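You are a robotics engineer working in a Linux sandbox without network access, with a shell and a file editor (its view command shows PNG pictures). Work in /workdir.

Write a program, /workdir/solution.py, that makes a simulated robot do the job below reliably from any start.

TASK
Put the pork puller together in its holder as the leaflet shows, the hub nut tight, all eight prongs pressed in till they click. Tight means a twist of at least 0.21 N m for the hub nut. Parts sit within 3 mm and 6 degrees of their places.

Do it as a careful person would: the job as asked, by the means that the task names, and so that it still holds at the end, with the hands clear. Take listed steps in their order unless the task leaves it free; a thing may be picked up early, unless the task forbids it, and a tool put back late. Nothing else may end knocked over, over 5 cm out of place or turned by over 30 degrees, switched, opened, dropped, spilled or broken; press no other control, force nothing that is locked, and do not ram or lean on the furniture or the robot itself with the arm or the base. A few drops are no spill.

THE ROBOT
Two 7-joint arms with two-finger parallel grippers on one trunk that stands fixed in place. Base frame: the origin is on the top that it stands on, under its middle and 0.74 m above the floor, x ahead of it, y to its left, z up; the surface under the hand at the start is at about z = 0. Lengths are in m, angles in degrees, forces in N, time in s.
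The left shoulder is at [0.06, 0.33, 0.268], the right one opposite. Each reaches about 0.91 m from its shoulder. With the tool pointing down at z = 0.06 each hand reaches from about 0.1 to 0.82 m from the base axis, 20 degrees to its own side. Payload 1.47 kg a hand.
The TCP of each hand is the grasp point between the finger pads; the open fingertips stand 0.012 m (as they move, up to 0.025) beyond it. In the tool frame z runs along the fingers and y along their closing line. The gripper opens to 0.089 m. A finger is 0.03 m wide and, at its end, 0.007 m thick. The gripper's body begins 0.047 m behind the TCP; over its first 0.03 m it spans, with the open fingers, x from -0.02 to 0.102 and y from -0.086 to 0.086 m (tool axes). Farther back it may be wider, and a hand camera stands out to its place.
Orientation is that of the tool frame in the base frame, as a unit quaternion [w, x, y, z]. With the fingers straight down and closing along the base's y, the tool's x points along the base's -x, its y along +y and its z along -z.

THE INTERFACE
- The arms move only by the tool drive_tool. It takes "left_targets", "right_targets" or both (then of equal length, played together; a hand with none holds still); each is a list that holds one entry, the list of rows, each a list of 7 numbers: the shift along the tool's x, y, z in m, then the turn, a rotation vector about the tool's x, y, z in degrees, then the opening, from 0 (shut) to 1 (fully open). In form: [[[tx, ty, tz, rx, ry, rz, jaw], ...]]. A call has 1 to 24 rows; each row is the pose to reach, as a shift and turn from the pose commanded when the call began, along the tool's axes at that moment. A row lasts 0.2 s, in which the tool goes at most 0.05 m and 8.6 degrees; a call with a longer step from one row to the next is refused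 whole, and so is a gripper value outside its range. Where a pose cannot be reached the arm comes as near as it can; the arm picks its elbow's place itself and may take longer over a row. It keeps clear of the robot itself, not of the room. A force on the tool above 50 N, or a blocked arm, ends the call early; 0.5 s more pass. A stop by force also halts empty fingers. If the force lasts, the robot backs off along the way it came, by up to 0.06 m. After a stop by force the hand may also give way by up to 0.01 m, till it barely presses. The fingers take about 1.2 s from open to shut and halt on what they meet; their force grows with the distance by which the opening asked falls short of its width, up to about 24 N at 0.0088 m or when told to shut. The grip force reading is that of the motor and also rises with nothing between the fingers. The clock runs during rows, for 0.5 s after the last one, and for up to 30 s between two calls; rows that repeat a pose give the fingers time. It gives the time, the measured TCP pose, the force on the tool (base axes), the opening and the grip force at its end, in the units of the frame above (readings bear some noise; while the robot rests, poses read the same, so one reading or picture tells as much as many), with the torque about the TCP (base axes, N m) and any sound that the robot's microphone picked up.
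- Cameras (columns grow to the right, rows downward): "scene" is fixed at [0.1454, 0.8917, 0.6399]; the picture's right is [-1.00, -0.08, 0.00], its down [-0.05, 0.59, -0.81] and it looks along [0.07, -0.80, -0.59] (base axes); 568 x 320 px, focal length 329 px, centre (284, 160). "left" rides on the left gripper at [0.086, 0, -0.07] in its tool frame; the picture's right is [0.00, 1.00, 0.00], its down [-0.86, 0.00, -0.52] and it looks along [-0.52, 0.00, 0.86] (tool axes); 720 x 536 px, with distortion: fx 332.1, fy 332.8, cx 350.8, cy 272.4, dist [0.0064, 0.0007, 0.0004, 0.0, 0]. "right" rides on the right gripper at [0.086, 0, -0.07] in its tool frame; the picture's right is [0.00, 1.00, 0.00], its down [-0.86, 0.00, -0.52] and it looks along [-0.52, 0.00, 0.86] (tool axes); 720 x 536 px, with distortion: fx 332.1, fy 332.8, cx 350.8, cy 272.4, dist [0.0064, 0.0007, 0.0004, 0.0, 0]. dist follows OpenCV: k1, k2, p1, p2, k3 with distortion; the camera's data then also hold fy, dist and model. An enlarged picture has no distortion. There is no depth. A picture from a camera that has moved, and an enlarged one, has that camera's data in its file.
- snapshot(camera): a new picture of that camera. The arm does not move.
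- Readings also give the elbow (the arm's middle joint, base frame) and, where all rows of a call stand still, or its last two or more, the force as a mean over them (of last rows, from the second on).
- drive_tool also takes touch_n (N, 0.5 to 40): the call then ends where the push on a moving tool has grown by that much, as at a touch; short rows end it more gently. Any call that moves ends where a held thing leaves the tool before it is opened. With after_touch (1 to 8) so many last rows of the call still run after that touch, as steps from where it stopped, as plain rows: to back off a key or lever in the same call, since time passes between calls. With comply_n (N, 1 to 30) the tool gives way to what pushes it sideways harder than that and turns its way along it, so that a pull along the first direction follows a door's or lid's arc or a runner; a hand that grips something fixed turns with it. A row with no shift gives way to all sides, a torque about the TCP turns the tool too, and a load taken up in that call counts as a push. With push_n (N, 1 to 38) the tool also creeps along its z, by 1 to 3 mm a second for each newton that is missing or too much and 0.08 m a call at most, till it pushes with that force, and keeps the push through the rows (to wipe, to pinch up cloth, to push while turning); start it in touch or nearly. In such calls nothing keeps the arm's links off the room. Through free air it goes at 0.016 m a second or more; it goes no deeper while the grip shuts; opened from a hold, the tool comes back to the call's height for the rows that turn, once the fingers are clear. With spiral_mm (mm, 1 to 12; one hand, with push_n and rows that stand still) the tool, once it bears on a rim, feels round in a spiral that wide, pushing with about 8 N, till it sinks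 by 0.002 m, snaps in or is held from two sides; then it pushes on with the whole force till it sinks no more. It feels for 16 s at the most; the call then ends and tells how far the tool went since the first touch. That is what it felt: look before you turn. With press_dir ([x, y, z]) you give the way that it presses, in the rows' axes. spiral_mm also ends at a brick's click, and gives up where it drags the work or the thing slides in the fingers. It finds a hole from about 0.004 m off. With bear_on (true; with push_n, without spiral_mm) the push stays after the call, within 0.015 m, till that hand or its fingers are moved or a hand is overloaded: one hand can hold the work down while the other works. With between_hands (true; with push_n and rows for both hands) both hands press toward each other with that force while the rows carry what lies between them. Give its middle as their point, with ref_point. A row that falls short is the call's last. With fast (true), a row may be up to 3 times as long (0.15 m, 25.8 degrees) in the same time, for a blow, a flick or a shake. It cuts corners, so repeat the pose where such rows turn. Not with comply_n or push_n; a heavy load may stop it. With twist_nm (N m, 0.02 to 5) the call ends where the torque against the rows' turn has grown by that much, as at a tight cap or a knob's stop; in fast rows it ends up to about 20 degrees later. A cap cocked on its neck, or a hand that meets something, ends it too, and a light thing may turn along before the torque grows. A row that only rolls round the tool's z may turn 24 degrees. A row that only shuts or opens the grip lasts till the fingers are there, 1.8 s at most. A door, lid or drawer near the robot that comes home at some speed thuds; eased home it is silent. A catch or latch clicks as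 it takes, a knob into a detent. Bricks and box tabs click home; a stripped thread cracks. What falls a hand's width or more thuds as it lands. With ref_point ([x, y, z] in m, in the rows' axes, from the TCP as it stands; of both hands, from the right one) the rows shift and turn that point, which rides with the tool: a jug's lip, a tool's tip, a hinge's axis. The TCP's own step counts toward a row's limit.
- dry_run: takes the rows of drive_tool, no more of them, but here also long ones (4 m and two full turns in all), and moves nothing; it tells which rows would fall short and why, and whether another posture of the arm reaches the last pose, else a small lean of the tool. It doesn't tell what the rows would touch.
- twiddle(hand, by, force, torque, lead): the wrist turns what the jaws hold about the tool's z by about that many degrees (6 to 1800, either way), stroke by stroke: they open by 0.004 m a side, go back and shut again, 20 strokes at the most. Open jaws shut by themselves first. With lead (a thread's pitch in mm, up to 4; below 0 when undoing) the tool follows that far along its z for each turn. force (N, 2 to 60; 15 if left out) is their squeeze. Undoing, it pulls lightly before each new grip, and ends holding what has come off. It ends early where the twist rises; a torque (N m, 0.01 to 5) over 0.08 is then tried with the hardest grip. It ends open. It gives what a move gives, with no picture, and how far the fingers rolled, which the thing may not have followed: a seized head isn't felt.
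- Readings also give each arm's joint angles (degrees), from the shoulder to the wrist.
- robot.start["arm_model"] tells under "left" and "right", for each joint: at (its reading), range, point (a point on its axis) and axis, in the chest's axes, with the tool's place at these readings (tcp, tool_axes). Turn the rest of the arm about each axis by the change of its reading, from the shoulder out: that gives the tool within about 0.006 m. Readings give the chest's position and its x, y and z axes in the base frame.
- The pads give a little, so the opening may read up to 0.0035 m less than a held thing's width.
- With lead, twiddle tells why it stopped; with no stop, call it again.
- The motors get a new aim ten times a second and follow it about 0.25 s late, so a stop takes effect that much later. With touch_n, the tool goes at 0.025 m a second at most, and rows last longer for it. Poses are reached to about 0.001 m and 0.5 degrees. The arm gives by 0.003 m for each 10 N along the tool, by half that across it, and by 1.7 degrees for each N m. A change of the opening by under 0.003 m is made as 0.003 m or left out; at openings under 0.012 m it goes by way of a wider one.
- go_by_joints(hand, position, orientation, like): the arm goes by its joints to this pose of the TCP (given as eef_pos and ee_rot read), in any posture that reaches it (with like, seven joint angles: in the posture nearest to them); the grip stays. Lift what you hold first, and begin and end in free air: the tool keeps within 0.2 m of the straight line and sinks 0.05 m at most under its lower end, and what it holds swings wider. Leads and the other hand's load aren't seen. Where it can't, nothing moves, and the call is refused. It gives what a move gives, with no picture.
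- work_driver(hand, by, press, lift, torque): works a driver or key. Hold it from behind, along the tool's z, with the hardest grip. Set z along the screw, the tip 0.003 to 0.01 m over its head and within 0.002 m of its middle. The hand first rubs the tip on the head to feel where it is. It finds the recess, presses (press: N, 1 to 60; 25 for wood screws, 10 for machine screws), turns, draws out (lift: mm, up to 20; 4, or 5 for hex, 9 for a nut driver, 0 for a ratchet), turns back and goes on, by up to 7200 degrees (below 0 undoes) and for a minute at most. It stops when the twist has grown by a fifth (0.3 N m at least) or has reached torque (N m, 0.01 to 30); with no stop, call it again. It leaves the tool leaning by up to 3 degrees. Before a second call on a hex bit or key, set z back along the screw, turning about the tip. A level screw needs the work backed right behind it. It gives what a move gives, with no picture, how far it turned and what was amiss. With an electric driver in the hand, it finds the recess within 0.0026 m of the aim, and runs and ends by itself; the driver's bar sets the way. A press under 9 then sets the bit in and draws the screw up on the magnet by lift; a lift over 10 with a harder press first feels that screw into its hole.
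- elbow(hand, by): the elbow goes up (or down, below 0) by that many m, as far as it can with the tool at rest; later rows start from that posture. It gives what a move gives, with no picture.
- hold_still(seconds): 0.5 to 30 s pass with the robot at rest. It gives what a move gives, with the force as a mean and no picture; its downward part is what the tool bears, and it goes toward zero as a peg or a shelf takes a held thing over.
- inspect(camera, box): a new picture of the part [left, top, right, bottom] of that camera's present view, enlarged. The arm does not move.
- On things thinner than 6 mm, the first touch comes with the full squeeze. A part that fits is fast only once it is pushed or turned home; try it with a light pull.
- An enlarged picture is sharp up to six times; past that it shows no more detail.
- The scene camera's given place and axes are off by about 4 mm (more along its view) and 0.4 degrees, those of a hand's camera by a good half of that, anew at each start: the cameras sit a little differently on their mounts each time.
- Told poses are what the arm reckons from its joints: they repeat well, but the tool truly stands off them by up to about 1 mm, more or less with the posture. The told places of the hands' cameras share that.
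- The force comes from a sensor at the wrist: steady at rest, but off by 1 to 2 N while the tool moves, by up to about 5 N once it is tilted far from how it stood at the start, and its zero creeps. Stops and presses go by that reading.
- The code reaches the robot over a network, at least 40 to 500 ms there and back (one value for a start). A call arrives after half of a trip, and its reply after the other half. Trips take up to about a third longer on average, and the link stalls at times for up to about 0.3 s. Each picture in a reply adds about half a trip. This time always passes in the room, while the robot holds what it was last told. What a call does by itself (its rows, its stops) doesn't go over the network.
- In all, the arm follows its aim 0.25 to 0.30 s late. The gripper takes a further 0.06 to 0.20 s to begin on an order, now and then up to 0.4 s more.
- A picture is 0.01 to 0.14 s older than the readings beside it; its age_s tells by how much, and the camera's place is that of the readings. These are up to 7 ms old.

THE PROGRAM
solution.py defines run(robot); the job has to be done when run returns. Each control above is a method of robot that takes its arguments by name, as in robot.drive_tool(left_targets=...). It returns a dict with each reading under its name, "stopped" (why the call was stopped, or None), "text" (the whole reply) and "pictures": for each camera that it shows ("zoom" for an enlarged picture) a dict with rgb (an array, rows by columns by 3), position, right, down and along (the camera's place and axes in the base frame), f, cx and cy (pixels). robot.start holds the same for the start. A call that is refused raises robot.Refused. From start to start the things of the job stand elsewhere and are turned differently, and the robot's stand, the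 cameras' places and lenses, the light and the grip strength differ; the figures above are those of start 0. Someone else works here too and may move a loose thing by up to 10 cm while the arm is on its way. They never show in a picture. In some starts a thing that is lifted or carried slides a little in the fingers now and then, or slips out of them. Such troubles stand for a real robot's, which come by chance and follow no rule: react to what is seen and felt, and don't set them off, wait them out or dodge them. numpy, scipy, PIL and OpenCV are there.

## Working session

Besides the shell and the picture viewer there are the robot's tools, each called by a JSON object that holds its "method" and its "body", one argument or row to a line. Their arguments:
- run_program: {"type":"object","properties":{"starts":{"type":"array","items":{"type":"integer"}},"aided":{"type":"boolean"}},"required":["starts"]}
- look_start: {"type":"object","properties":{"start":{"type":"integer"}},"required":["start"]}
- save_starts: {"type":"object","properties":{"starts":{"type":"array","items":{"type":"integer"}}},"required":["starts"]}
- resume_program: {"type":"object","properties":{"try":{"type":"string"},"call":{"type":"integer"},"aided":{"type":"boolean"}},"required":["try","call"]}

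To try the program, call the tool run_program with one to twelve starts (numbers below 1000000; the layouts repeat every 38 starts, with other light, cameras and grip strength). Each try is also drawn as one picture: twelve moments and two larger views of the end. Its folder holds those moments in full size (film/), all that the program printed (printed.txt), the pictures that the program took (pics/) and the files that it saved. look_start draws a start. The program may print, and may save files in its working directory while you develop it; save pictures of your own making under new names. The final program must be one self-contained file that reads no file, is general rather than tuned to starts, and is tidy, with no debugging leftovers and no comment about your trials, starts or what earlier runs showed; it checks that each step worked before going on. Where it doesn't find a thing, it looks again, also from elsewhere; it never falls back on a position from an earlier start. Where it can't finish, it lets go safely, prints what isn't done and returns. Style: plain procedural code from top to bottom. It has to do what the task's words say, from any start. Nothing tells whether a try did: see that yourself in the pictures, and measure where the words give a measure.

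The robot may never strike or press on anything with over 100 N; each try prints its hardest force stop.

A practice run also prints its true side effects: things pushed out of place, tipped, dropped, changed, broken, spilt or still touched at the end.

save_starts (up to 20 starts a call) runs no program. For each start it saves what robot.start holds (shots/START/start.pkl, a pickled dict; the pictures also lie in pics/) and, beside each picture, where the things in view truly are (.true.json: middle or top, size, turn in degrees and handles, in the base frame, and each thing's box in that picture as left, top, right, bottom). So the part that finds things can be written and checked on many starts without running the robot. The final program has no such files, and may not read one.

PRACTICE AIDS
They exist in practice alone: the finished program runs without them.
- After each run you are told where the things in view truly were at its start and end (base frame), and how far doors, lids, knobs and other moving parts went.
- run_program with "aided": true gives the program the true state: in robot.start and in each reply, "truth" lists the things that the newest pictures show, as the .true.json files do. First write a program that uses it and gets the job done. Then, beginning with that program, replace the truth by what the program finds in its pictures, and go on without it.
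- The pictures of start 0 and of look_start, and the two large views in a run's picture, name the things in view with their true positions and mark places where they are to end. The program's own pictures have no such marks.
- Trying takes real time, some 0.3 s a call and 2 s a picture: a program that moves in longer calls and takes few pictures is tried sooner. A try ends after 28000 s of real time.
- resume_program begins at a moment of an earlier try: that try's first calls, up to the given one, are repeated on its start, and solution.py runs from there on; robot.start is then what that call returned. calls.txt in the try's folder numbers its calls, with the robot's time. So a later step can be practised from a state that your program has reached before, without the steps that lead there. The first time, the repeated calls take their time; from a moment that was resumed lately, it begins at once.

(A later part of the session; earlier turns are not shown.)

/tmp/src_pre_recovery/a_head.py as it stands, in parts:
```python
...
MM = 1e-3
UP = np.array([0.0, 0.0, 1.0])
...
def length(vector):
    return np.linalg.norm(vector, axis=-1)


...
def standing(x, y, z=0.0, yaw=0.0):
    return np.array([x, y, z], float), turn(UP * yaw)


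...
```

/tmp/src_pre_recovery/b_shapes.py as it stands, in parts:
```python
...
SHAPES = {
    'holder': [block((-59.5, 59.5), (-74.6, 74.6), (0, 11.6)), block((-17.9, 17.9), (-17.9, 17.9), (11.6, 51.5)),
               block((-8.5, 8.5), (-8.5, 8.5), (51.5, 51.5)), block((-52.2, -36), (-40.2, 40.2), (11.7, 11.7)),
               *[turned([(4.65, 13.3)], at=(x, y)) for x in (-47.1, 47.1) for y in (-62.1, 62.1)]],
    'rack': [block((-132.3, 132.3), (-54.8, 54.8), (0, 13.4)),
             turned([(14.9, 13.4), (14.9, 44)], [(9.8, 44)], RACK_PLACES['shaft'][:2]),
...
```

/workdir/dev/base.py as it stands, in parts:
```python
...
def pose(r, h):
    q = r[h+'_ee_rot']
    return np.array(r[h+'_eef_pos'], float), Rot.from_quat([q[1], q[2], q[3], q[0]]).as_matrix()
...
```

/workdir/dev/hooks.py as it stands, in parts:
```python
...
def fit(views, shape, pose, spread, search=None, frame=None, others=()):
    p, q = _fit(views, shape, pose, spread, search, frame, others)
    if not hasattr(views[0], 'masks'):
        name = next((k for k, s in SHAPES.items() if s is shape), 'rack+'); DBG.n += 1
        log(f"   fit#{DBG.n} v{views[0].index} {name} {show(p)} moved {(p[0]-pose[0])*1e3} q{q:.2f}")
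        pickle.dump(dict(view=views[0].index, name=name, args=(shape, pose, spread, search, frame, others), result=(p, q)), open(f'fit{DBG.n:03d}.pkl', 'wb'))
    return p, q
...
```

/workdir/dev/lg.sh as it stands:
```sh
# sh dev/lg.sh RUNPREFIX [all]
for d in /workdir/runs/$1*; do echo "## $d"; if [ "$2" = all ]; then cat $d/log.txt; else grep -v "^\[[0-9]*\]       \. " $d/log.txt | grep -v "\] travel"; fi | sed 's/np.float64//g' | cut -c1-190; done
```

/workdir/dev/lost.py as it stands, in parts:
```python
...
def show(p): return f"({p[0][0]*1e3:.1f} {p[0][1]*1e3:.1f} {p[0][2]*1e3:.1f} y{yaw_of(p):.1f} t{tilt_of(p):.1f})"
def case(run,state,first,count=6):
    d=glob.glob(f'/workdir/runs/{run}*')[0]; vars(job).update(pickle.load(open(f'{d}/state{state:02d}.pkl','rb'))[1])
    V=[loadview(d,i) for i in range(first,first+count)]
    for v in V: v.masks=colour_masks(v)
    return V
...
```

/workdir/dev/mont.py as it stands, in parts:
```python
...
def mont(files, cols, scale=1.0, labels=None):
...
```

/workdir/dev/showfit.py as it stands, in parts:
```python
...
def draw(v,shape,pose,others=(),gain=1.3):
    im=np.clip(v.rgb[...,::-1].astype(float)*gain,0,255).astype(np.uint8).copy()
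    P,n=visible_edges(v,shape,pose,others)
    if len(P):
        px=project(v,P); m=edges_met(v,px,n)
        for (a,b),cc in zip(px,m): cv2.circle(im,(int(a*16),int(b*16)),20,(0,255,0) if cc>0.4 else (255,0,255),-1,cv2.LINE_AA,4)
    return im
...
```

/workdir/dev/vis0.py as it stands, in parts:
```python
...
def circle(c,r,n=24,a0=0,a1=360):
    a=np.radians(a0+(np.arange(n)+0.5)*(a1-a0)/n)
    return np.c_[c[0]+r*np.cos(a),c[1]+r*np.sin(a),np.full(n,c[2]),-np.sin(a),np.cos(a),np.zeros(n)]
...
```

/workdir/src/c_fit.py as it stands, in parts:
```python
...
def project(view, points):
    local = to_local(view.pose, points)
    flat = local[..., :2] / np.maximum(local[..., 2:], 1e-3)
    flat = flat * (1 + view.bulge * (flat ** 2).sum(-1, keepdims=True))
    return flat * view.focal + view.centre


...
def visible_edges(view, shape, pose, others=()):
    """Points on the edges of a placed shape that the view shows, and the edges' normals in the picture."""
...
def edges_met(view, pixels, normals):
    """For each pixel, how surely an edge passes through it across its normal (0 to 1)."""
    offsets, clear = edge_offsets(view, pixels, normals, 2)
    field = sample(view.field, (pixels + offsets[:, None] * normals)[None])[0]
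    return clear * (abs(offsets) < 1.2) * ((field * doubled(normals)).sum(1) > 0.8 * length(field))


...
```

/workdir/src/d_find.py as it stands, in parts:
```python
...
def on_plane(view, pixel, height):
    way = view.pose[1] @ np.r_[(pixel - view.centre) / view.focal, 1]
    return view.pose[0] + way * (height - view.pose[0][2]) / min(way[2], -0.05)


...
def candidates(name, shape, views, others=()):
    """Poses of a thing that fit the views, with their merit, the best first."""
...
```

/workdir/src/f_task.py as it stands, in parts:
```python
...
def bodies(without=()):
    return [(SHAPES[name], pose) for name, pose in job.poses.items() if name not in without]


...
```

```bash
cd /workdir; for d in runs/032_*; do echo $d $(tail -1 $d/log.txt); done; sh dev/lg.sh 032_start4 | awk '/=== sleeve/{f=1} f' | head -60
```

```text
runs/032_start105 [810] end real 891s cpu 80s
runs/032_start108 [780] end real 835s cpu 91s
runs/032_start109 [806] end real 856s cpu 74s
runs/032_start21 [865] end real 885s cpu 76s
runs/032_start28 [762] end real 949s cpu 156s
runs/032_start29 [1965] end real 2146s cpu 359s
runs/032_start32 [860] end real 915s cpu 79s
runs/032_start36 [303] end real 526s cpu 169s
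runs/032_start4 [242] end real 322s cpu 63s
runs/032_start77 [813] end real 847s cpu 73s
runs/032_start81 [816] end real 879s cpu 77s
runs/032_start83 [814] end real 901s cpu 94s
[153] === sleeve state03 call 110
[153] plan sleeve cost 9.1 right style 0 345 15 after 2
[159]    fit#38 v27 sleeve (438.8 -164.9 0.2 y0.0 t0.0) moved [11.91 -2.41  0.2 ] q0.38
[164]    fit#39 v28 sleeve (441.7 -165.4 -0.0 y0.0 t0.0) moved [ 2.97 -0.57 -0.23] q0.19
[164] SETBACK the sleeve is not where it was
[165] === sleeve state04 call 120
[173] search01 sleeve round [ 438.76 -164.87    0.  ] views [29, 30, 31] truth [(array([252., 149.,  18.]), 0)]
[173]    lead 0.63 (428.0 -160.0 17.0 y0.0 t0.0) axis [0. 0. 1.]
[173]    lead 0.63 (406.3 -167.3 29.0 y-169.4 t90.0) axis [0.98 0.18 0.  ]
[173]    lead 0.60 (448.8 -170.5 29.0 y-21.2 t90.0) axis [-0.93  0.36  0.  ]
[173]    lead 0.60 (440.8 -157.5 29.0 y21.2 t90.0) axis [-0.93 -0.36  0.  ]
[173]    lead 0.59 (416.7 -154.5 29.0 y148.2 t90.0) axis [ 0.85 -0.53  0.  ]
[173]    lead 0.59 (419.1 -177.3 29.0 y-105.9 t90.0) axis [0.27 0.96 0.  ]
[173]    lead 0.58 (425.7 -142.1 29.0 y84.7 t90.0) axis [-0.09 -1.    0.  ]
[173]    lead 0.57 (428.3 -162.6 21.6 y51.4 t22.5) axis [-0.24 -0.3   0.92]
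[173]    stray (432.9 -165.9 -5.4 y0.1 t6.2) mid [ 431.13 -165.04   12.5 ] axis [-0.1   0.05  0.99] q [0.19 0.05 0.14] 
[173]    stray (270.3 -249.4 96.0 y-0.0 t0.0) mid [ 270.26 -249.41  114.  ] axis [0. 0. 1.] q [0. 0. 0.] 
[173]    stray (270.3 -249.4 112.0 y-0.0 t0.0) mid [ 270.26 -249.41  130.  ] axis [0. 0. 1.] q [0. 0. 0.] 
[173]    stray (424.1 -160.3 10.6 y0.2 t7.7) mid [ 425.46 -162.29   28.41] axis [ 0.07 -0.11  0.99] q [0.18 0.05 0.19] 
[173]    stray (410.5 -167.9 25.6 y-168.3 t85.0) mid [ 428.01 -163.92   27.15] axis [0.97 0.22 0.09] q [0.17 0.06 0.17] 
[173]    stray (445.6 -169.6 28.6 y159.2 t105.6) mid [ 429.36 -163.55   23.72] axis [-0.9   0.33 -0.27] q [0.14 0.13 0.09] 
[173]    stray (446.8 -160.9 25.3 y-166.5 t90.8) mid [ 428.84 -162.69   25.1 ] axis [-0.99 -0.1  -0.01] q [0.15 0.11 0.25] 
[173]    stray (414.9 -157.1 28.6 y-33.7 t98.3) mid [ 429.38 -167.41   26.02] axis [ 0.8  -0.58 -0.15] q [0.08 0.15 0.18] 
[173]    stray (419.1 -179.8 27.6 y70.4 t95.8) mid [ 426.19 -163.41   25.76] axis [ 0.39  0.91 -0.1 ] q [0.19 0.15 0.13] 
[173]    stray (426.2 -143.0 27.0 y84.1 t84.7) mid [ 424.19 -160.83   28.66] axis [-0.11 -0.99  0.09] q [0.07 0.13 0.15] 
[173]    stray (428.8 -162.5 16.0 y51.4 t22.0) mid [ 424.55 -167.74   32.7 ] axis [-0.23 -0.29  0.93] q [0.09 0.09 0.27] 
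[185] search02 sleeve round [ 360. -110.    0.] views [32, 33, 34] truth [(array([252., 149.,  18.]), 0)]
[185]    lead 0.64 (424.0 -164.0 17.0 y0.0 t0.0) axis [0. 0. 1.]
[185]    lead 0.63 (424.3 -161.4 21.0 y-51.4 t22.5) axis [-0.24  0.3   0.92]
[185]    lead 0.63 (412.7 -154.5 29.0 y148.2 t90.0) axis [ 0.85 -0.53  0.  ]
[185]    lead 0.62 (444.8 -166.5 29.0 y-21.2 t90.0) axis [-0.93  0.36  0.  ]
[185]    lead 0.59 (408.7 -173.5 29.0 y-148.2 t90.0) axis [0.85 0.53 0.  ]
[185]    lead 0.57 (432.0 -143.9 29.0 y63.5 t90.0) axis [-0.45 -0.9   0.  ]
[185]    lead 0.57 (440.8 -157.5 29.0 y21.2 t90.0) axis [-0.93 -0.36  0.  ]
[185]    lead 0.55 (437.3 -180.1 29.0 y-42.4 t90.0) axis [-0.74  0.67  0.  ]
[185]    stray (439.4 -159.1 -9.0 y0.0 t15.6) mid [ 434.52 -159.03    8.29] axis [-0.27  0.01  0.96] q [0.17 0.13 0.09] 
[185]    stray (271.1 -253.6 92.2 y-0.6 t15.5) mid [ 275.68 -252.12  109.59] axis [0.25 0.08 0.96] q [0.03 0.   0.26] 
[185]    stray (275.0 -252.3 112.9 y0.5 t13.7) mid [ 270.94 -250.97  130.4 ] axis [-0.22  0.08  0.97] q [0.   0.   0.12] 
[185]    stray (423.1 -164.2 7.1 y-0.4 t9.4) mid [ 425.02 -161.99   24.83] axis [0.11 0.12 0.99] q [0.22 0.12 0.2 ] 
[185]    stray (425.3 -164.8 14.2 y-52.7 t21.0) mid [ 426.75 -158.56   31.02] axis [0.08 0.35 0.93] q [0.35 0.18 0.07] 
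[185]    stray (413.5 -156.3 26.2 y149.7 t88.6) mid [ 429.21 -165.03   26.67] axis [ 0.88 -0.48  0.02] q [0.26 0.11 0.08] 
[185]    stray (446.1 -166.1 28.8 y160.4 t97.0) mid [ 429.14 -160.62   26.62] axis [-0.94  0.31 -0.12] q [0.13 0.13 0.05] 
[185]    stray (409.6 -167.6 25.5 y26.7 t90.4) mid [ 426.31 -160.94   25.39] axis [ 0.93  0.37 -0.01] q [0.19 0.09 0.18] 
[185]    stray (435.0 -145.4 26.0 y-120.4 t90.4) mid [ 424.84 -160.26   25.88] axis [-0.56 -0.83 -0.01] q [0.13 0.14 0.22] 
[185]    stray (440.9 -153.9 25.6 y21.1 t87.3) mid [ 424.14 -160.33   26.46] axis [-0.93 -0.36  0.05] q [0.11 0.1  0.11] 
[185]    stray (441.0 -175.6 31.1 y137.5 t111.4) mid [ 428.68 -164.28   24.53] axis [-0.69  0.63 -0.37] q [0.12 0.11 0.1 ] 
[196] search03 sleeve round [ 580. -110.    0.] views [35, 36, 37] truth [(array([252., 149.,  18.]), 0)]
[196]    lead 0.56 (425.8 -161.0 21.6 y154.3 t22.5) axis [ 0.34 -0.17  0.92]
[196]    lead 0.49 (426.5 -162.7 21.6 y-102.9 t22.5) axis [0.09 0.37 0.92]
[196]    lead 0.49 (445.3 -176.1 29.0 y-42.4 t90.0) axis [-0.74  0.67  0.  ]
[196]    lead 0.47 (416.7 -154.5 29.0 y148.2 t90.0) axis [ 0.85 -0.53  0.  ]
[196]    lead 0.47 (438.4 -175.0 25.5 y-60.0 t45.0) axis [-0.35  0.61  0.71]
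[196]    lead 0.46 (423.1 -138.7 29.0 y105.9 t90.0) axis [ 0.27 -0.96  0.  ]
[196]    lead 0.45 (433.7 -177.9 29.0 y-84.7 t90.0) axis [-0.09  1.    0.  ]
[196]    lead 0.44 (437.1 -144.2 24.2 y72.0 t67.5) axis [-0.29 -0.88  0.38]
[196]    stray (437.9 -164.5 -5.2 y0.2 t11.8) mid [ 434.28 -163.72   12.43] axis [-0.2   0.04  0.98] q [0.15 0.06 0.11] 
[196]    stray (270.3 -249.4 96.0 y-0.0 t0.0) mid [ 270.26 -249.41  114.  ] axis [0. 0. 1.] q [0. 0. 0.] 
[196]    stray (270.3 -249.4 112.0 y-0.0 t0.0) mid [ 270.26 -249.41  130.  ] axis [0. 0. 1.] q [0. 0. 0.] 
[196]    stray (424.1 -159.4 11.3 y152.5 t19.7) mid [ 424.48 -165.48   28.29] axis [ 0.02 -0.34  0.94] q [0.14 0.11 0.23] 
[196]    stray (424.3 -164.1 20.1 y-100.7 t16.7) mid [ 420.03 -161.17   37.3 ] axis [-0.24  0.16  0.96] q [0.07 0.48 0.09] 
```

View /workdir/runs/032_start4/film.png

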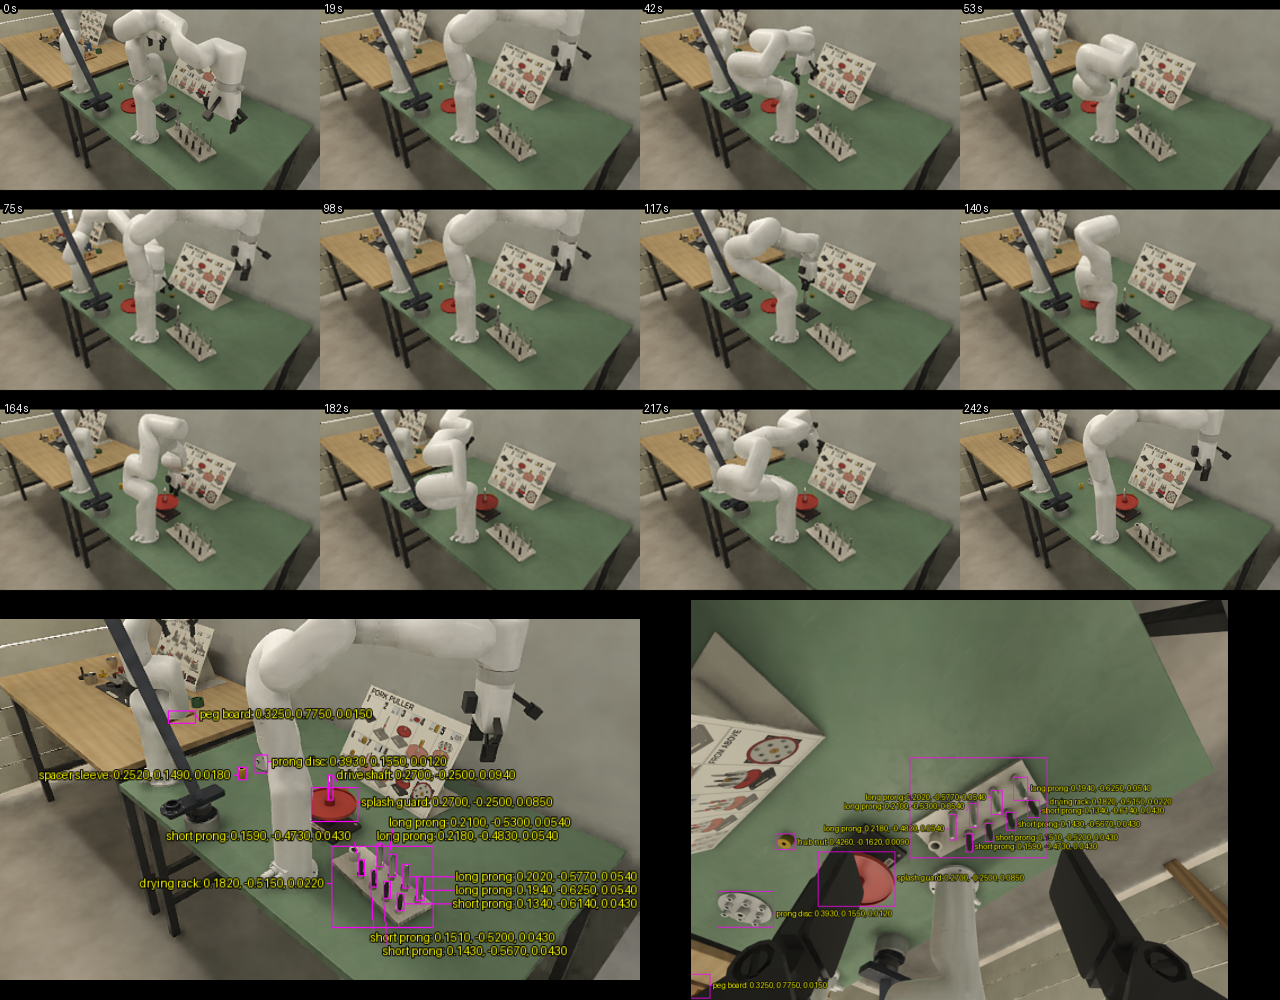

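```bash
cd /workdir; for d in runs/032_*; do echo "## $d"; grep "find \(sleeve\|nut\)" $d/log.txt | cut -c1-200; done; sh dev/lg.sh 032_start4 | grep -E "SETBACK|search|truth found|plan" | head -30; cat dev/mont.py; cat dev/lost.py
```

```text
## runs/032_start105
[24] find sleeve (156.6 273.1 0.0 y0.0 t0.0) q0.65 (156.7 267.9 0.0 y0.0 t0.0) q0.64
[24] find nut (438.4 250.8 0.0 y0.0 t0.0) q0.74 (438.4 250.8 0.0 y0.0 t0.0) q0.74
## runs/032_start108
[30] find sleeve (446.6 375.9 0.0 y0.0 t0.0) q0.72 (446.7 375.9 0.0 y0.0 t0.0) q0.71
[30] find nut (443.5 490.6 0.0 y0.0 t0.0) q0.71 (443.5 490.6 0.0 y0.0 t0.0) q0.69
## runs/032_start109
[27] find sleeve (409.4 96.6 0.0 y0.0 t0.0) q0.65 (409.5 96.6 0.0 y0.0 t0.0) q0.65
[27] find nut (235.5 308.0 0.0 y0.0 t0.0) q0.68 (236.5 306.9 0.0 y0.0 t0.0) q0.67
## runs/032_start21
[31] find sleeve (101.1 427.9 0.0 y0.0 t0.0) q0.76 (101.1 427.9 0.0 y0.0 t0.0) q0.75
[31] find nut (434.3 618.8 0.0 y0.0 t0.0) q0.75 (434.3 618.9 0.0 y0.0 t0.0) q0.74
## runs/032_start28
[26] find sleeve (411.2 67.7 0.0 y0.0 t0.0) q0.72 (411.0 66.4 0.0 y0.0 t0.0) q0.71
[26] find nut (333.7 -265.3 0.0 y0.0 t0.0) q0.71 (333.7 -265.4 0.0 y0.0 t0.0) q0.70
## runs/032_start29
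[33] find sleeve (151.1 278.7 0.0 y0.0 t0.0) q0.82 (151.1 278.7 0.0 y0.0 t0.0) q0.82
[33] find nut (437.9 247.1 0.0 y0.0 t0.0) q0.72 (437.9 246.9 0.0 y0.0 t0.0) q0.72
## runs/032_start32
[27] find sleeve (443.1 376.4 0.0 y0.0 t0.0) q0.74 (443.0 376.4 0.0 y0.0 t0.0) q0.74
[27] find nut (439.9 491.6 0.0 y0.0 t0.0) q0.76 (439.9 491.6 0.0 y0.0 t0.0) q0.75
## runs/032_start36
[28] find sleeve (354.7 -64.6 0.0 y0.0 t0.0) q0.76 (354.7 -64.6 0.0 y0.0 t0.0) q0.74
[28] find nut (442.8 -44.8 0.0 y0.0 t0.0) q0.74 (442.7 -44.8 0.0 y0.0 t0.0) q0.74
## runs/032_start4
[25] find sleeve (426.8 -162.5 0.0 y0.0 t0.0) q0.33 (427.2 -162.4 0.0 y0.0 t0.0) q0.30
[25] find nut (429.8 -163.1 0.0 y0.0 t0.0) q0.71 (429.8 -163.0 0.0 y0.0 t0.0) q0.71
## runs/032_start77
[27] find sleeve (415.0 598.8 0.0 y0.0 t0.0) q0.71 (415.0 598.8 0.0 y0.0 t0.0) q0.71
[27] find nut (438.8 420.6 0.0 y0.0 t0.0) q0.74 (438.6 420.7 0.0 y0.0 t0.0) q0.74
## runs/032_start81
[26] find sleeve (375.9 -295.2 0.0 y0.0 t0.0) q0.59 (375.9 -295.2 0.0 y0.0 t0.0) q0.59
[26] find nut (333.2 -5.5 0.0 y0.0 t0.0) q0.67 (333.2 -5.6 0.0 y0.0 t0.0) q0.66
## runs/032_start83
[26] find sleeve (321.2 264.7 0.0 y0.0 t0.0) q0.68 (321.1 264.7 0.0 y0.0 t0.0) q0.68
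[26] find nut (344.9 141.3 0.0 y0.0 t0.0) q0.49 (320.5 261.2 0.0 y0.0 t0.0) q0.44
[98] plan sleeve cost 9.1 right style 0 345 15 after 2
[98] plan disc cost 6.1 right style 0 315 45 after 2
[98] plan nut cost 8.2 right style 0 45 15 after 2
[98] plan shaft cost 3.8 right style 1 90 0 after 2
[122] plan guard cost 3.8 right style 0 60 15 after 2
[153] plan sleeve cost 9.1 right style 0 345 15 after 2
[164] SETBACK the sleeve is not where it was
[173] search01 sleeve round [ 438.76 -164.87    0.  ] views [29, 30, 31] truth [(array([252., 149.,  18.]), 0)]
[185] search02 sleeve round [ 360. -110.    0.] views [32, 33, 34] truth [(array([252., 149.,  18.]), 0)]
[196] search03 sleeve round [ 580. -110.    0.] views [35, 36, 37] truth [(array([252., 149.,  18.]), 0)]
[206] search04 sleeve round [ 360. -330.    0.] views [38, 39, 40] truth [(array([252., 149.,  18.]), 0)]
[219] search05 sleeve round [ 580. -330.    0.] views [41, 42, 43] truth [(array([252., 149.,  18.]), 0)]
[219]    truth found sleeve: mine-true [ 234.13 -403.92   -5.88] yaw 167.1/-76.0 tilt 73.0/0
[219] no plan after 0
[219] SETBACK no way to reach the sleeve
[225] no plan after 0
[225] SETBACK no way to reach the sleeve
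[228] no plan after 0
[228] SETBACK no way to reach the sleeve
[230] no plan after 0
[230] SETBACK no way to reach the sleeve
[233] no plan after 0
[233] SETBACK no way to reach the sleeve
[235] no plan after 0
[235] SETBACK no way to reach the sleeve
[238] no plan after 0
[238] SETBACK no way to reach the sleeve
import cv2, numpy as np, sys
def mont(files, cols, scale=1.0, labels=None):
    ims=[cv2.imread(f) if isinstance(f,str) else f for f in files]
    h=max(i.shape[0] for i in ims); w=max(i.shape[1] for i in ims)
    rows=(len(ims)+cols-1)//cols
    out=np.zeros((rows*h,cols*w,3),np.uint8)
    for k,i in enumerate(ims):
        i=i.copy()
        cv2.putText(i,str(labels[k] if labels else k),(5,25),0,0.8,(0,255,255),2)
        out[k//cols*h:k//cols*h+i.shape[0],k%cols*w:k%cols*w+i.shape[1]]=i
    if scale!=1: out=cv2.resize(out,None,fx=scale,fy=scale,interpolation=cv2.INTER_AREA)
    return out
exec(open('/workdir/dev/showfit.py').read().split("if __name__")[0])
for f in ('e_move','f_task'): exec(open(f'/workdir/src/{f}.py').read())
def log(s): print(s)
def show(p): return f"({p[0][0]*1e3:.1f} {p[0][1]*1e3:.1f} {p[0][2]*1e3:.1f} y{yaw_of(p):.1f} t{tilt_of(p):.1f})"
def case(run,state,first,count=6):
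    d=glob.glob(f'/workdir/runs/{run}*')[0]; vars(job).update(pickle.load(open(f'{d}/state{state:02d}.pkl','rb'))[1])
    V=[loadview(d,i) for i in range(first,first+count)]
    for v in V: v.masks=colour_masks(v)
    return V
def search(run,n,quiet=False):
    d=glob.glob(f'/workdir/runs/{run}*')[0]; S=pickle.load(open(f'{d}/search{n:02d}.pkl','rb'))
    vars(job).update(pickle.load(open(sorted(glob.glob(f'{d}/state*.pkl'))[0],'rb'))[1]); job.poses=S['poses']; job.mishaps=[]
    V=[with_colours(loadview(d,i)) for i in S['views']]; name=S['name']
    T=[(np.array(t['centre'])/MM,t['tilt'],t['yaw']) for t in S['truth'] if t['name']==dict(shaft='drive shaft', guard='splash guard', sleeve='spacer sleeve', disc='prong disc', nut='hub nut').get(name,name[:-2])]
    print('##',run,n,name,T)
    return name,V,S
```

```bash
cd /workdir; cat dev/showfit.py; python3 -c "
import sys; sys.path.insert(0,'dev')
from mont import *
cv2.imwrite('dev/m0.png', mont([f'runs/032_start4/view{i:03d}.png' for i in range(1,7)],3,0.65))"; sh dev/lg.sh 032_start4 | grep -A20 "search05"|head -24
```

```text
exec(open('/workdir/dev/lib.py').read())
def loadview(d,i):
    c=pickle.load(open(f'{d}/view{i:03d}.pkl','rb')); return prepare(SimpleNamespace(rgb=cv2.imread(f'{d}/view{i:03d}.png')[...,::-1].copy(),**c))
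def loadfit(run,n):
    d=glob.glob(f'/workdir/runs/{run}*')[0]; f=pickle.load(open(f'{d}/fit{n:03d}.pkl','rb')); return loadview(d,f['view']),f
def draw(v,shape,pose,others=(),gain=1.3):
    im=np.clip(v.rgb[...,::-1].astype(float)*gain,0,255).astype(np.uint8).copy()
    P,n=visible_edges(v,shape,pose,others)
    if len(P):
        px=project(v,P); m=edges_met(v,px,n)
        for (a,b),cc in zip(px,m): cv2.circle(im,(int(a*16),int(b*16)),20,(0,255,0) if cc>0.4 else (255,0,255),-1,cv2.LINE_AA,4)
    return im
if __name__=='__main__':
    ims=[]
    for a in sys.argv[1:]:
        run,n=a.split(':'); v,f=loadfit(run,int(n.rstrip('r'))); shape,pose,spread,search,frame,others=f['args']
        ims.append(v.rgb[...,::-1].copy() if n.endswith('r') else draw(v,shape,f['result'][0],others))
        cv2.putText(ims[-1],f"{a} {f['name']} q{f['result'][1]:.2f}",(5,20),0,0.6,(255,255,255),2)
    h,w=ims[0].shape[:2]; ims=[cv2.resize(i,(w,h)) for i in ims]+[np.zeros_like(ims[0])]*(len(ims)%2)
    cv2.imwrite('/workdir/dev/m0.png',np.vstack([np.hstack(ims[k:k+2]) for k in range(0,len(ims),2)]))
[219] search05 sleeve round [ 580. -330.    0.] views [41, 42, 43] truth [(array([252., 149.,  18.]), 0)]
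[219]    lead 0.37 (471.7 -216.5 11.1 y168.0 t67.5) axis [ 0.9  -0.19  0.38]
[219]    lead 0.35 (471.7 -211.5 11.1 y-168.0 t67.5) axis [0.9  0.19 0.38]
[219]    lead 0.35 (459.7 -312.5 11.1 y168.0 t67.5) axis [ 0.9  -0.19  0.38]
[219]    lead 0.34 (467.7 -252.5 11.1 y168.0 t67.5) axis [ 0.9  -0.19  0.38]
[219]    lead 0.34 (463.7 -284.5 11.1 y168.0 t67.5) axis [ 0.9  -0.19  0.38]
[219]    lead 0.34 (451.7 -376.5 11.1 y168.0 t67.5) axis [ 0.9  -0.19  0.38]
[219]    lead 0.33 (470.3 -224.7 12.0 y169.4 t90.0) axis [ 0.98 -0.18  0.  ]
[219]    lead 0.33 (504.8 -234.5 12.0 y-21.2 t90.0) axis [-0.93  0.36  0.  ]
[219]    stray (435.7 -161.4 -6.8 y-1.4 t17.9) mid [ 432.03 -165.47   10.3 ] axis [-0.21 -0.23  0.95] q [0.05 0.19 0.  ] 
[219]    stray (270.3 -249.4 96.0 y-0.0 t0.0) mid [ 270.26 -249.41  114.  ] axis [0. 0. 1.] q [0. 0. 0.] 
[219]    stray (270.3 -249.4 112.0 y-0.0 t0.0) mid [ 270.26 -249.41  130.  ] axis [0. 0. 1.] q [0. 0. 0.] 
[219]    stray (472.4 -217.7 8.9 y167.2 t72.8) mid [ 489.49 -219.63   14.23] axis [ 0.95 -0.11  0.3 ] q [0.06 0.46 0.36] 
[219]    stray (473.5 -205.9 11.8 y-164.4 t75.9) mid [ 490.94 -206.44   16.17] axis [ 0.97 -0.03  0.24] q [0.09 0.08 0.17] 
[219]    stray (460.9 -316.4 9.6 y167.4 t72.1) mid [ 477.87 -318.4    15.13] axis [ 0.95 -0.11  0.31] q [0.08 0.41 0.33] 
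[219]    stray (469.0 -253.0 6.9 y167.1 t73.0) mid [ 486.13 -254.92   12.12] axis [ 0.95 -0.11  0.29] q [0.09 0.45 0.39] 
[219]    stray (464.2 -287.8 11.9 y166.6 t75.9) mid [ 481.48 -290.05   16.33] axis [ 0.96 -0.12  0.24] q [0.09 0.18 0.46] 
[219]    stray (454.0 -373.4 10.3 y167.3 t72.1) mid [ 471.06 -375.27   15.82] axis [ 0.95 -0.1   0.31] q [0.05 0.44 0.3 ] 
[219]    stray (474.9 -227.1 12.9 y-8.6 t98.7) mid [ 492.53 -229.1    10.13] axis [ 0.98 -0.11 -0.15] q [0.44 0.05 0.07] flat
[219]    stray (509.6 -235.5 6.9 y-14.0 t81.3) mid [ 491.94 -233.39    9.63] axis [-0.98  0.12  0.15] q [0.44 0.05 0.07] flat
[219]    truth found sleeve: mine-true [ 234.13 -403.92   -5.88] yaw 167.1/-76.0 tilt 73.0/0
```

View /workdir/dev/m0.png

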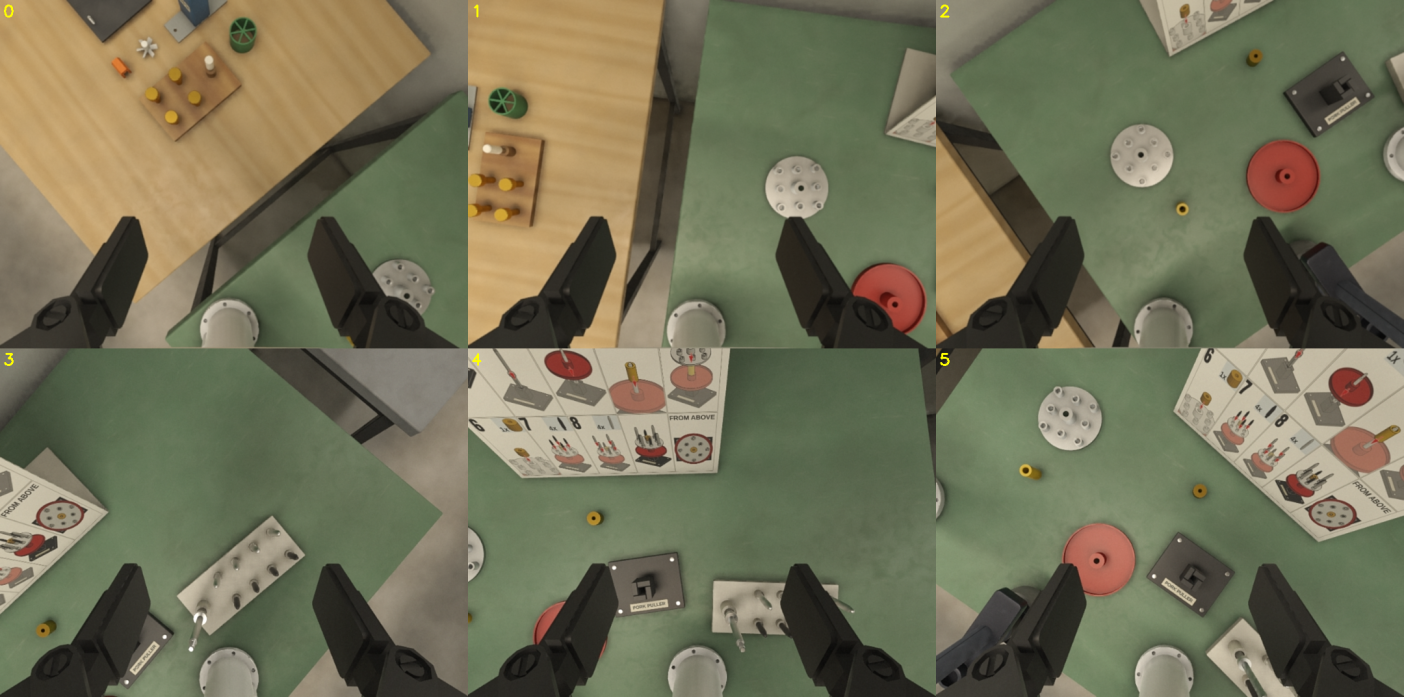

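```bash
cd /workdir; cat dev/lib.py; ls shots | head -50 | tr '\n' ' '; ls shots/4 shots/4/pics; cat > /tmp/t5.py <<'E'
exec(open('/workdir/dev/lost.py').read())
V=case('032_start4',1,1)
others=bodies(['sleeve','nut'])
for k,v in enumerate(V):
    count, labels, _, middles = cv2.connectedComponentsWithStats(v.masks['yellow'].astype(np.uint8))
    for l in range(1,count):
        patch, spot = (labels == l).astype(np.uint8), on_plane(v, middles[l], 0.02)
        area = patch.sum() * (length(spot - v.pose[0]) / v.focal[0] / MM) ** 2
        rim = cv2.dilate(patch, np.ones((15, 15))) > cv2.dilate(patch, np.ones((7, 7)))
        if area>100 and length(spot-[.252,.149,.02])<.03: print(k,spot,area,v.masks['green'][rim].mean())
for p,q in candidates('sleeve',SHAPES['sleeve'],V,others): print(show(p),q)
E
python3 /tmp/t5.py
```

```text
import sys,glob,pickle,json,time; sys.path.insert(0,'/workdir/dev')
from mont import mont
for f in ('a_head','b_shapes','c_fit','d_find'): exec(open(f'/workdir/src/{f}.py').read())
np.set_printoptions(precision=2,suppress=True,linewidth=170)
K={'left':np.r_[np.array([-1.6752,-0.6678,-1.3551])/1e3,[-0.2842,-0.146,0.0722]],'right':np.r_[np.array([-0.1986,-2.7372,0.0194])/1e3,[-0.1459,-0.141,-0.0315]]}
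def L(run,i):
    c=pickle.load(open(glob.glob(f'/workdir/runs/{run}*/v{i:03d}.pkl')[0],'rb'))
    A=np.array([c['right'],c['down'],c['along']]).T; U,_,V=np.linalg.svd(A); k=K[c['hand']]
    v=SimpleNamespace(rgb=c['rgb'],pose=chain((np.array(c['position']),U@V),(k[:3],turn(k[3:]))),focal=np.array([c['f']]*2),centre=np.array([c['cx'],c['cy']])-0.5,bulge=0,screens=[],tcp=(c['tcp'],c['R']))
    return prepare(v)
def overlay(v,bodies,gain=1):
    im=np.clip(v.rgb[...,::-1].astype(float)*gain,0,255).astype(np.uint8).copy()
    for shape,pose in bodies:
        P,n=visible_edges(v,shape,pose,[b for b in bodies if b[0] is not shape])
        if not len(P): continue
        px=project(v,P); o,c=edge_offsets(v,px,n,2)
        for (a,b),oo,cc in zip(px,o,c): cv2.circle(im,(int(a*16),int(b*16)),16,(0,255,0) if cc>0.4 and abs(oo)<1.2 else (255,0,255),-1,cv2.LINE_AA,4)
    return im
def fitdims(views,make,g0,gs,poses,ps,reaches=(14,10,7,5,4,3,2,2)):
    "make(g)->shape; poses per group of views"
    g0=np.array(g0,float); ng=len(g0); units=np.array([MM]*3+[1]*3)
    spread=np.r_[gs,np.tile(np.array(ps)*units,len(poses))]; x=np.zeros(len(spread))
    def place(x,i): return shifted(poses[i],x[ng+6*i:ng+6*i+6],(poses[i][0],np.eye(3)))
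    for reach in reaches:
        H=np.eye(len(x)); b=-x/np.maximum(spread,1e-12); rows=[];offs=[];cl=[]
        for i,grp in enumerate(views):
            for v in grp:
                P,n=visible_edges(v,make(g0+x[:ng]),place(x,i)); px=project(v,P); o,c=edge_offsets(v,px,n,reach)
                J=[]
                from scipy.spatial import cKDTree
                for k in range(len(x)):
                    y=x.copy(); y[k]+=spread[k]*1e-3
                    if k<ng:
                        eye=to_local(place(x,i),v.pose[0]); sp=min(4*MM,max(MM,7*length(place(x,i)[0]-v.pose[0])/v.focal[0]))
                        E=to_base(place(y,i),shape_edges(make(g0+y[:ng]),eye,sp)[:,:3]); d,j=cKDTree(E).query(P); Q=np.where((d<2e-5)[:,None],E[j],P)
                    else: Q=to_base(place(y,i),to_local(place(x,i),P))
                    J.append(((project(v,Q)-px)*n).sum(1)*1e3)
                rows.append(np.array(J).T);offs.append(o);cl.append(c)
        J=np.vstack(rows);o=np.hstack(offs);c=np.hstack(cl);st=np.zeros(len(x))
        for _ in range(8):
            w=0.2*c/(1+((o-J@st)/(0.3*reach))**2); st=np.linalg.solve((J.T*w)@J+H,(J.T*w)@o+b)
        x=x+st*spread
    print('dims',g0+x[:ng],'q',np.mean(c*(abs(o-J@st)<1.2)))
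    out=[place(x,i) for i in range(len(poses))]
    for p in out: print('  pose',p[0]*1e3,round(yaw_of(p),2),round(tilt_of(p),2))
    return g0+x[:ng],out
def snap(png):
    c=json.load(open(png[:-4]+'.json')); rgb=cv2.imread(png)[...,::-1].copy()
    A=np.array([c['right'],c['down'],c['along']]).T; U,_,V=np.linalg.svd(A)
    pose=(np.array(c['position']),U@V)
    v=SimpleNamespace(rgb=rgb,pose=pose,focal=np.array([c['f'],c.get('fy',c['f'])]),centre=np.array([c['cx'],c['cy']])-0.5,bulge=c.get('dist',[0])[0],screens=[],name=png)
    v.hand='left' if 'left' in png else 'right'
    v.tcp=chain(pose,inverse((np.array([0.0853,0,-0.0699]),np.array([[0,1,0],[-0.856,0,-0.517],[-0.517,0,0.856]]).T)))
    return prepare(v)
def truth(start):
    T={}
    for cam in ('scene','left','right'):
        for t in json.load(open(f'/workdir/shots/{start%38}/pics/000_{cam}.true.json'))['things']: T.setdefault(t['name'],t)
    return T
def survey(d):
    V=[snap(f) for f in sorted(glob.glob(d+'/pics/0*.png')) if '000_' not in f][:4]
    for v in V: v.screens=[(finger_shape(0.0888),v.tcp)]; v.masks=colour_masks(v)
    return V
NAMES=dict(guard='splash guard',sleeve='spacer sleeve',disc='prong disc',nut='hub nut',rack='drying rack',leaflet='leaflet')
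def showmap(l):
    im=np.zeros(l['green'].shape+(3,))
    for k,c in dict(green=(0,120,0),red=(0,0,255),yellow=(0,255,255),grey=(200,200,200)).items(): im+=l[k][...,None]*c
    return np.clip(im,0,255).astype(np.uint8)[::-1,::-1]
0 1 10 11 12 13 14 15 16 17 18 19 2 20 21 22 23 24 25 26 27 28 29 3 30 31 32 33 34 35 36 37 4 5 6 7 8 9 shots/4:
pics
start.pkl

shots/4/pics:
000_left.json
000_left.png
000_left.true.json
000_right.json
000_right.png
000_right.true.json
000_scene.json
000_scene.png
000_scene.true.json
2 [0.25 0.15 0.02] 551.5076963422024 1.0
4 [0.26 0.12 0.02] 297.29531295740003 1.0
5 [0.25 0.15 0.02] 1479.6491079285308 1.0
(426.8 -162.5 0.0 y0.0 t0.0) 0.33419943863539386
(427.2 -162.4 0.0 y0.0 t0.0) 0.30056904105172644
(252.0 149.3 0.0 y0.0 t0.0) 0.2996295817142379
(251.9 149.3 0.0 y0.0 t0.0) 0.2896164420020321
(427.1 -162.1 0.0 y0.0 t0.0) 0.2600877280684485
(426.8 -161.6 0.0 y0.0 t0.0) 0.2538100722907246
(250.5 125.3 0.0 y0.0 t0.0) 0.12291216898871504
```

```bash
cd /workdir; cat > /tmp/t5.py <<'E'
exec(open('/workdir/dev/lost.py').read())
V=case('032_start4',1,1)
others=bodies(['sleeve','nut'])
pose=standing(.252,.149)
ims=[]
for k,v in enumerate(V):
    n=len(visible_edges(v,SHAPES['sleeve'],pose,others)[0])
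    if n>5:
        r=[8,8,0,0,0,0]
        p,q=fit([v],SHAPES['sleeve'],pose,r,r,others=others); print(k,n,show(p),q)
        im=draw(v,SHAPES['sleeve'],p,others); c=project(v,p[0]+0.018*UP).astype(int)
        big=cv2.copyMakeBorder(v.rgb[...,::-1].copy(),50,50,50,50,0)[c[1]+10:c[1]+90,c[0]+10:c[0]+90]
        big=cv2.resize(big,None,fx=5,fy=5,interpolation=cv2.INTER_CUBIC)
        P,nn=visible_edges(v,SHAPES['sleeve'],p,others); px=project(v,P); m=edges_met(v,px,nn)
        for (a,b),cc in zip((px-c+40.5)*5,m): cv2.circle(big,(int(a),int(b)),2,(0,255,0) if cc>0.4 else (255,0,255),-1)
        ims.append(big)
cv2.imwrite('dev/m0.png',mont(ims,len(ims)))
E
python3 /tmp/t5.py
```

```text
0 41 (255.8 155.5 0.0 y0.0 t0.0) 0.1566927284002304
1 66 (260.1 148.5 0.0 y0.0 t0.0) 0.045052483677864075
2 70 (252.0 149.3 0.0 y0.0 t0.0) 0.5205106735229492
5 66 (255.2 149.5 0.0 y0.0 t0.0) 0.7291416525840759
```

View /workdir/dev/m0.png

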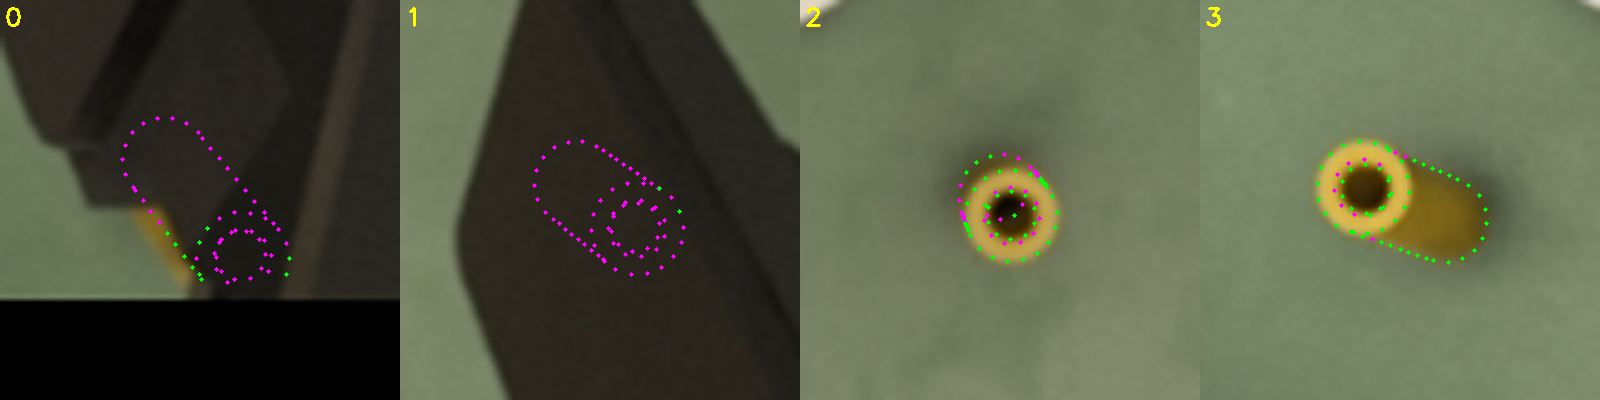

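```bash
cd /workdir; for s in 108 29 36 83 28; do sh dev/lg.sh 032_start$s all | grep -E "^##|SETBACK|search|truth found|no plan|left the tool|heard: (thud|cl)" | cut -c1-170 | head -40; done
```

```text
## /workdir/runs/032_start108
[320]    ! heard: thud
[320]    ! stopped in row 9 (left hand): the held thing left the tool; the commanded pose is now the measured one
[320] SETBACK the nut slipped out of the fingers
[332] search01 nut round [407.   316.48   0.  ] views [48, 49, 50] truth [(array([428., 339.,   9.]), 0)]
[332]    truth found nut: mine-true [-0.14  0.66  0.  ] yaw 0.0/19.0 tilt 0.0/0
[730]    ! heard: thud
[730]    ! stopped in row 15 (right hand): the held thing left the tool; the commanded pose is now the measured one
[730] SETBACK the short prong 4 slipped out of the fingers
[743] search02 short prong 4 round [186.36  -6.34   0.  ] views [74, 75, 76] truth [(array([298., 177., 166.]), 0), (array([243., 178., 166.]), 0), (array([243., 123., 16
[743]    truth found short prong 4: mine-true [-0.95  0.1  -1.71] yaw -154.2/-169.0 tilt 13.3/13
[743] no plan after 0
[743] SETBACK no way to reach the short prong 4
[754] no plan after 0
[754] SETBACK no way to reach the short prong 4
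[758] no plan after 0
[758] SETBACK no way to reach the short prong 4
[761] no plan after 0
[761] SETBACK no way to reach the short prong 4
[764] no plan after 0
[764] SETBACK no way to reach the short prong 4
[767] no plan after 0
[767] SETBACK no way to reach the short prong 4
[770] no plan after 0
[770] SETBACK no way to reach the short prong 4
## /workdir/runs/032_start29
[120] no plan after 9
[577]    ! heard: thud
[577]    ! stopped in row 13 (right hand): the held thing left the tool; the commanded pose is now the measured one
[577] SETBACK the short prong 1 slipped out of the fingers
[592] search01 short prong 1 round [356.88 -13.71   0.  ] views [50, 51, 52] truth [(array([368.,  24.,   6.]), 90), (array([ 350., -148.,   43.]), 0), (array([ 340., -19
[592]    truth found short prong 1: mine-true [-0.65  0.56 -0.35] yaw 172.5/173.0 tilt 90.0/90
[948]    ! heard: thud
[948]    ! stopped in row 13 (right hand): the held thing left the tool; the commanded pose is now the measured one
[948] SETBACK the long prong 3 slipped out of the fingers
[962] search02 long prong 3 round [371.26 -69.51   0.  ] views [80, 81, 82] truth [(array([329., 152., 176.]), 2), (array([273., 209., 176.]), 2), (array([213.,  -2.,   6
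[962]    truth found long prong 3: mine-true [7.23 2.17 9.28] yaw 84.6/-7.0 tilt 63.8/90
[1000] SETBACK the long prong 3 is not where it was
[1015] search03 long prong 3 round [217.44  37.47  -0.  ] views [85, 86, 87] truth [(array([329., 152., 176.]), 2), (array([273., 209., 176.]), 2), (array([213.,  -2.,   
[1015]    truth found long prong 3: mine-true [ 2.24 -0.87 -0.34] yaw 173.0/-7.0 tilt 90.0/90
[1192] SETBACK the long prong 3 does not go in
[1306] SETBACK the long prong 3 does not go in
[1413] SETBACK the long prong 3 does not go in
[1480]    ! heard: thud
[1489] SETBACK the long prong 3 is not where it was
[1506] search04 long prong 3 round [214.91 151.1    0.  ] views [105, 106, 107] truth [(array([327., 153., 177.]), 0), (array([268., 206., 177.]), 0), (array([171., 170.,
[1527] search05 long prong 3 round [140. 110.   0.] views [108, 109, 110] truth [(array([327., 153., 177.]), 0), (array([268., 206., 177.]), 0), (array([171., 170.,   6.]
[1549] search06 long prong 3 round [360. 110.   0.] views [111, 112, 113] truth [(array([327., 153., 177.]), 0), (array([268., 206., 177.]), 0), (array([171., 170.,   6.]
[1571] search07 long prong 3 round [140. 330.   0.] views [114, 115, 116] truth [(array([327., 153., 177.]), 0), (array([268., 206., 177.]), 0), (array([171., 170.,   6.]
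[1591] search08 long prong 3 round [360. 330.   0.] views [117, 118, 119] truth [(array([327., 153., 177.]), 0), (array([268., 206., 177.]), 0), (array([171., 170.,   6.]
[1622] search09 long prong 3 round [ 140. -110.    0.] views [120, 121, 122] truth [(array([327., 153., 177.]), 0), (array([268., 206., 177.]), 0), (array([171., 170.,   
[1642] search10 long prong 3 round [ 360. -110.    0.] views [123, 124, 125] truth [(array([327., 153., 177.]), 0), (array([268., 206., 177.]), 0), (array([171., 170.,   
[1671] search11 long prong 3 round [580. 110.   0.] views [126, 127, 128] truth [(array([327., 153., 177.]), 0), (array([268., 206., 177.]), 0), (array([171., 170.,   6.]
[1689] search12 long prong 3 round [140. 550.   0.] views [129, 130, 131] truth [(array([327., 153., 177.]), 0), (array([268., 206., 177.]), 0), (array([171., 170.,   6.]
[1714] search13 long prong 3 round [580. 330.   0.] views [132, 133, 134] truth [(array([327., 153., 177.]), 0), (array([268., 206., 177.]), 0), (array([171., 170.,   6.]
[1732] search14 long prong 3 round [360. 550.   0.] views [135, 136, 137] truth [(array([327., 153., 177.]), 0), (array([268., 206., 177.]), 0), (array([171., 170.,   6.]
[1756] search15 long prong 3 round [ 580. -110.    0.] views [138, 139, 140] truth [(array([327., 153., 177.]), 0), (array([268., 206., 177.]), 0), (array([171., 170.,   
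[1772] search16 long prong 3 round [ 140. -330.    0.] views [141, 142, 143] truth [(array([327., 153., 177.]), 0), (array([268., 206., 177.]), 0), (array([171., 170.,   
[1790] search17 long prong 3 round [ 360. -330.    0.] views [144, 145, 146] truth [(array([327., 153., 177.]), 0), (array([268., 206., 177.]), 0), (array([171., 170.,   
[1813] search18 long prong 3 round [580. 550.   0.] views [147, 148, 149] truth [(array([327., 153., 177.]), 0), (array([268., 206., 177.]), 0), (array([171., 170.,   6.]
[1835] search19 long prong 3 round [ 580. -330.    0.] views [150, 151, 152] truth [(array([327., 153., 177.]), 0), (array([268., 206., 177.]), 0), (array([171., 170.,   
[1856] search20 long prong 3 round [ 140. -550.    0.] views [153, 154, 155] truth [(array([327., 153., 177.]), 0), (array([268., 206., 177.]), 0), (array([171., 170.,   
[1877] search21 long prong 3 round [ 360. -550.    0.] views [156, 157, 158] truth [(array([327., 153., 177.]), 0), (array([268., 206., 177.]), 0), (array([171., 170.,   
[1898] search22 long prong 3 round [ 580. -550.    0.] views [159, 160, 161] truth [(array([327., 153., 177.]), 0), (array([268., 206., 177.]), 0), (array([171., 170.,   
[1898]    truth found long prong 3: mine-true [ 104.61 -335.59  -48.36] yaw 89.4/-103.0 tilt 90.0/0
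## /workdir/runs/032_start36
[176]    ! stopped in row 11 (right hand): the held thing left the tool; the commanded pose is now the measured one
[176] SETBACK the shaft slipped out of the fingers
[188] search01 shaft round [ 250.35 -286.61    0.  ] views [22, 23, 24] truth [(array([ 305., -312.,   18.]), 90)]
[188]    truth found shaft: mine-true [-1.03 -0.22  0.09] yaw -18.6/162.0 tilt 89.4/90
[239]    ! stopped in row 10 (right hand): the held thing left the tool; the commanded pose is now the measured one
[239] SETBACK the shaft slipped out of the fingers
[253] search02 shaft round [ 283.28 -380.19    0.  ] views [28, 29, 30] truth [(array([ 255., -321.,   19.]), 82)]
[253]    truth found shaft: mine-true [ 1.12  0.32 -2.25] yaw -5.8/34.0 tilt 87.0/82
[253] no plan after 0
[253] SETBACK no way to reach the shaft
[284] no plan after 0
[284] SETBACK no way to reach the shaft
[287] no plan after 0
[287] SETBACK no way to reach the shaft
[290] no plan after 0
[290] SETBACK no way to reach the shaft
[293] no plan after 0
[293] SETBACK no way to reach the shaft
[296] no plan after 0
[296] SETBACK no way to reach the shaft
## /workdir/runs/032_start83
[755]    ! stopped in row 4 (right hand): the held thing left the tool; the commanded pose is now the measured one
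[755] SETBACK the long prong 4 slipped out of the fingers
[766] search01 long prong 4 round [ 356.86 -267.5     0.  ] views [77, 78, 79] truth [(array([277.,   4., 177.]), 1), (array([219.,  59., 176.]), 1), (array([165.,   1., 
[766]    truth found long prong 4: mine-true [ 1.37 -0.22 -1.02] yaw -79.4/-98.0 tilt 0.4/0
## /workdir/runs/032_start28
[174] SETBACK the disc is not where it was
[193] search01 disc round [264.64 226.23   0.  ] views [33, 34, 35] truth [(array([198., 287.,  12.]), 0)]
[193]    truth found disc: mine-true [ 0.54  1.06 -0.  ] yaw 18.6/108.0 tilt 0.0/0
```

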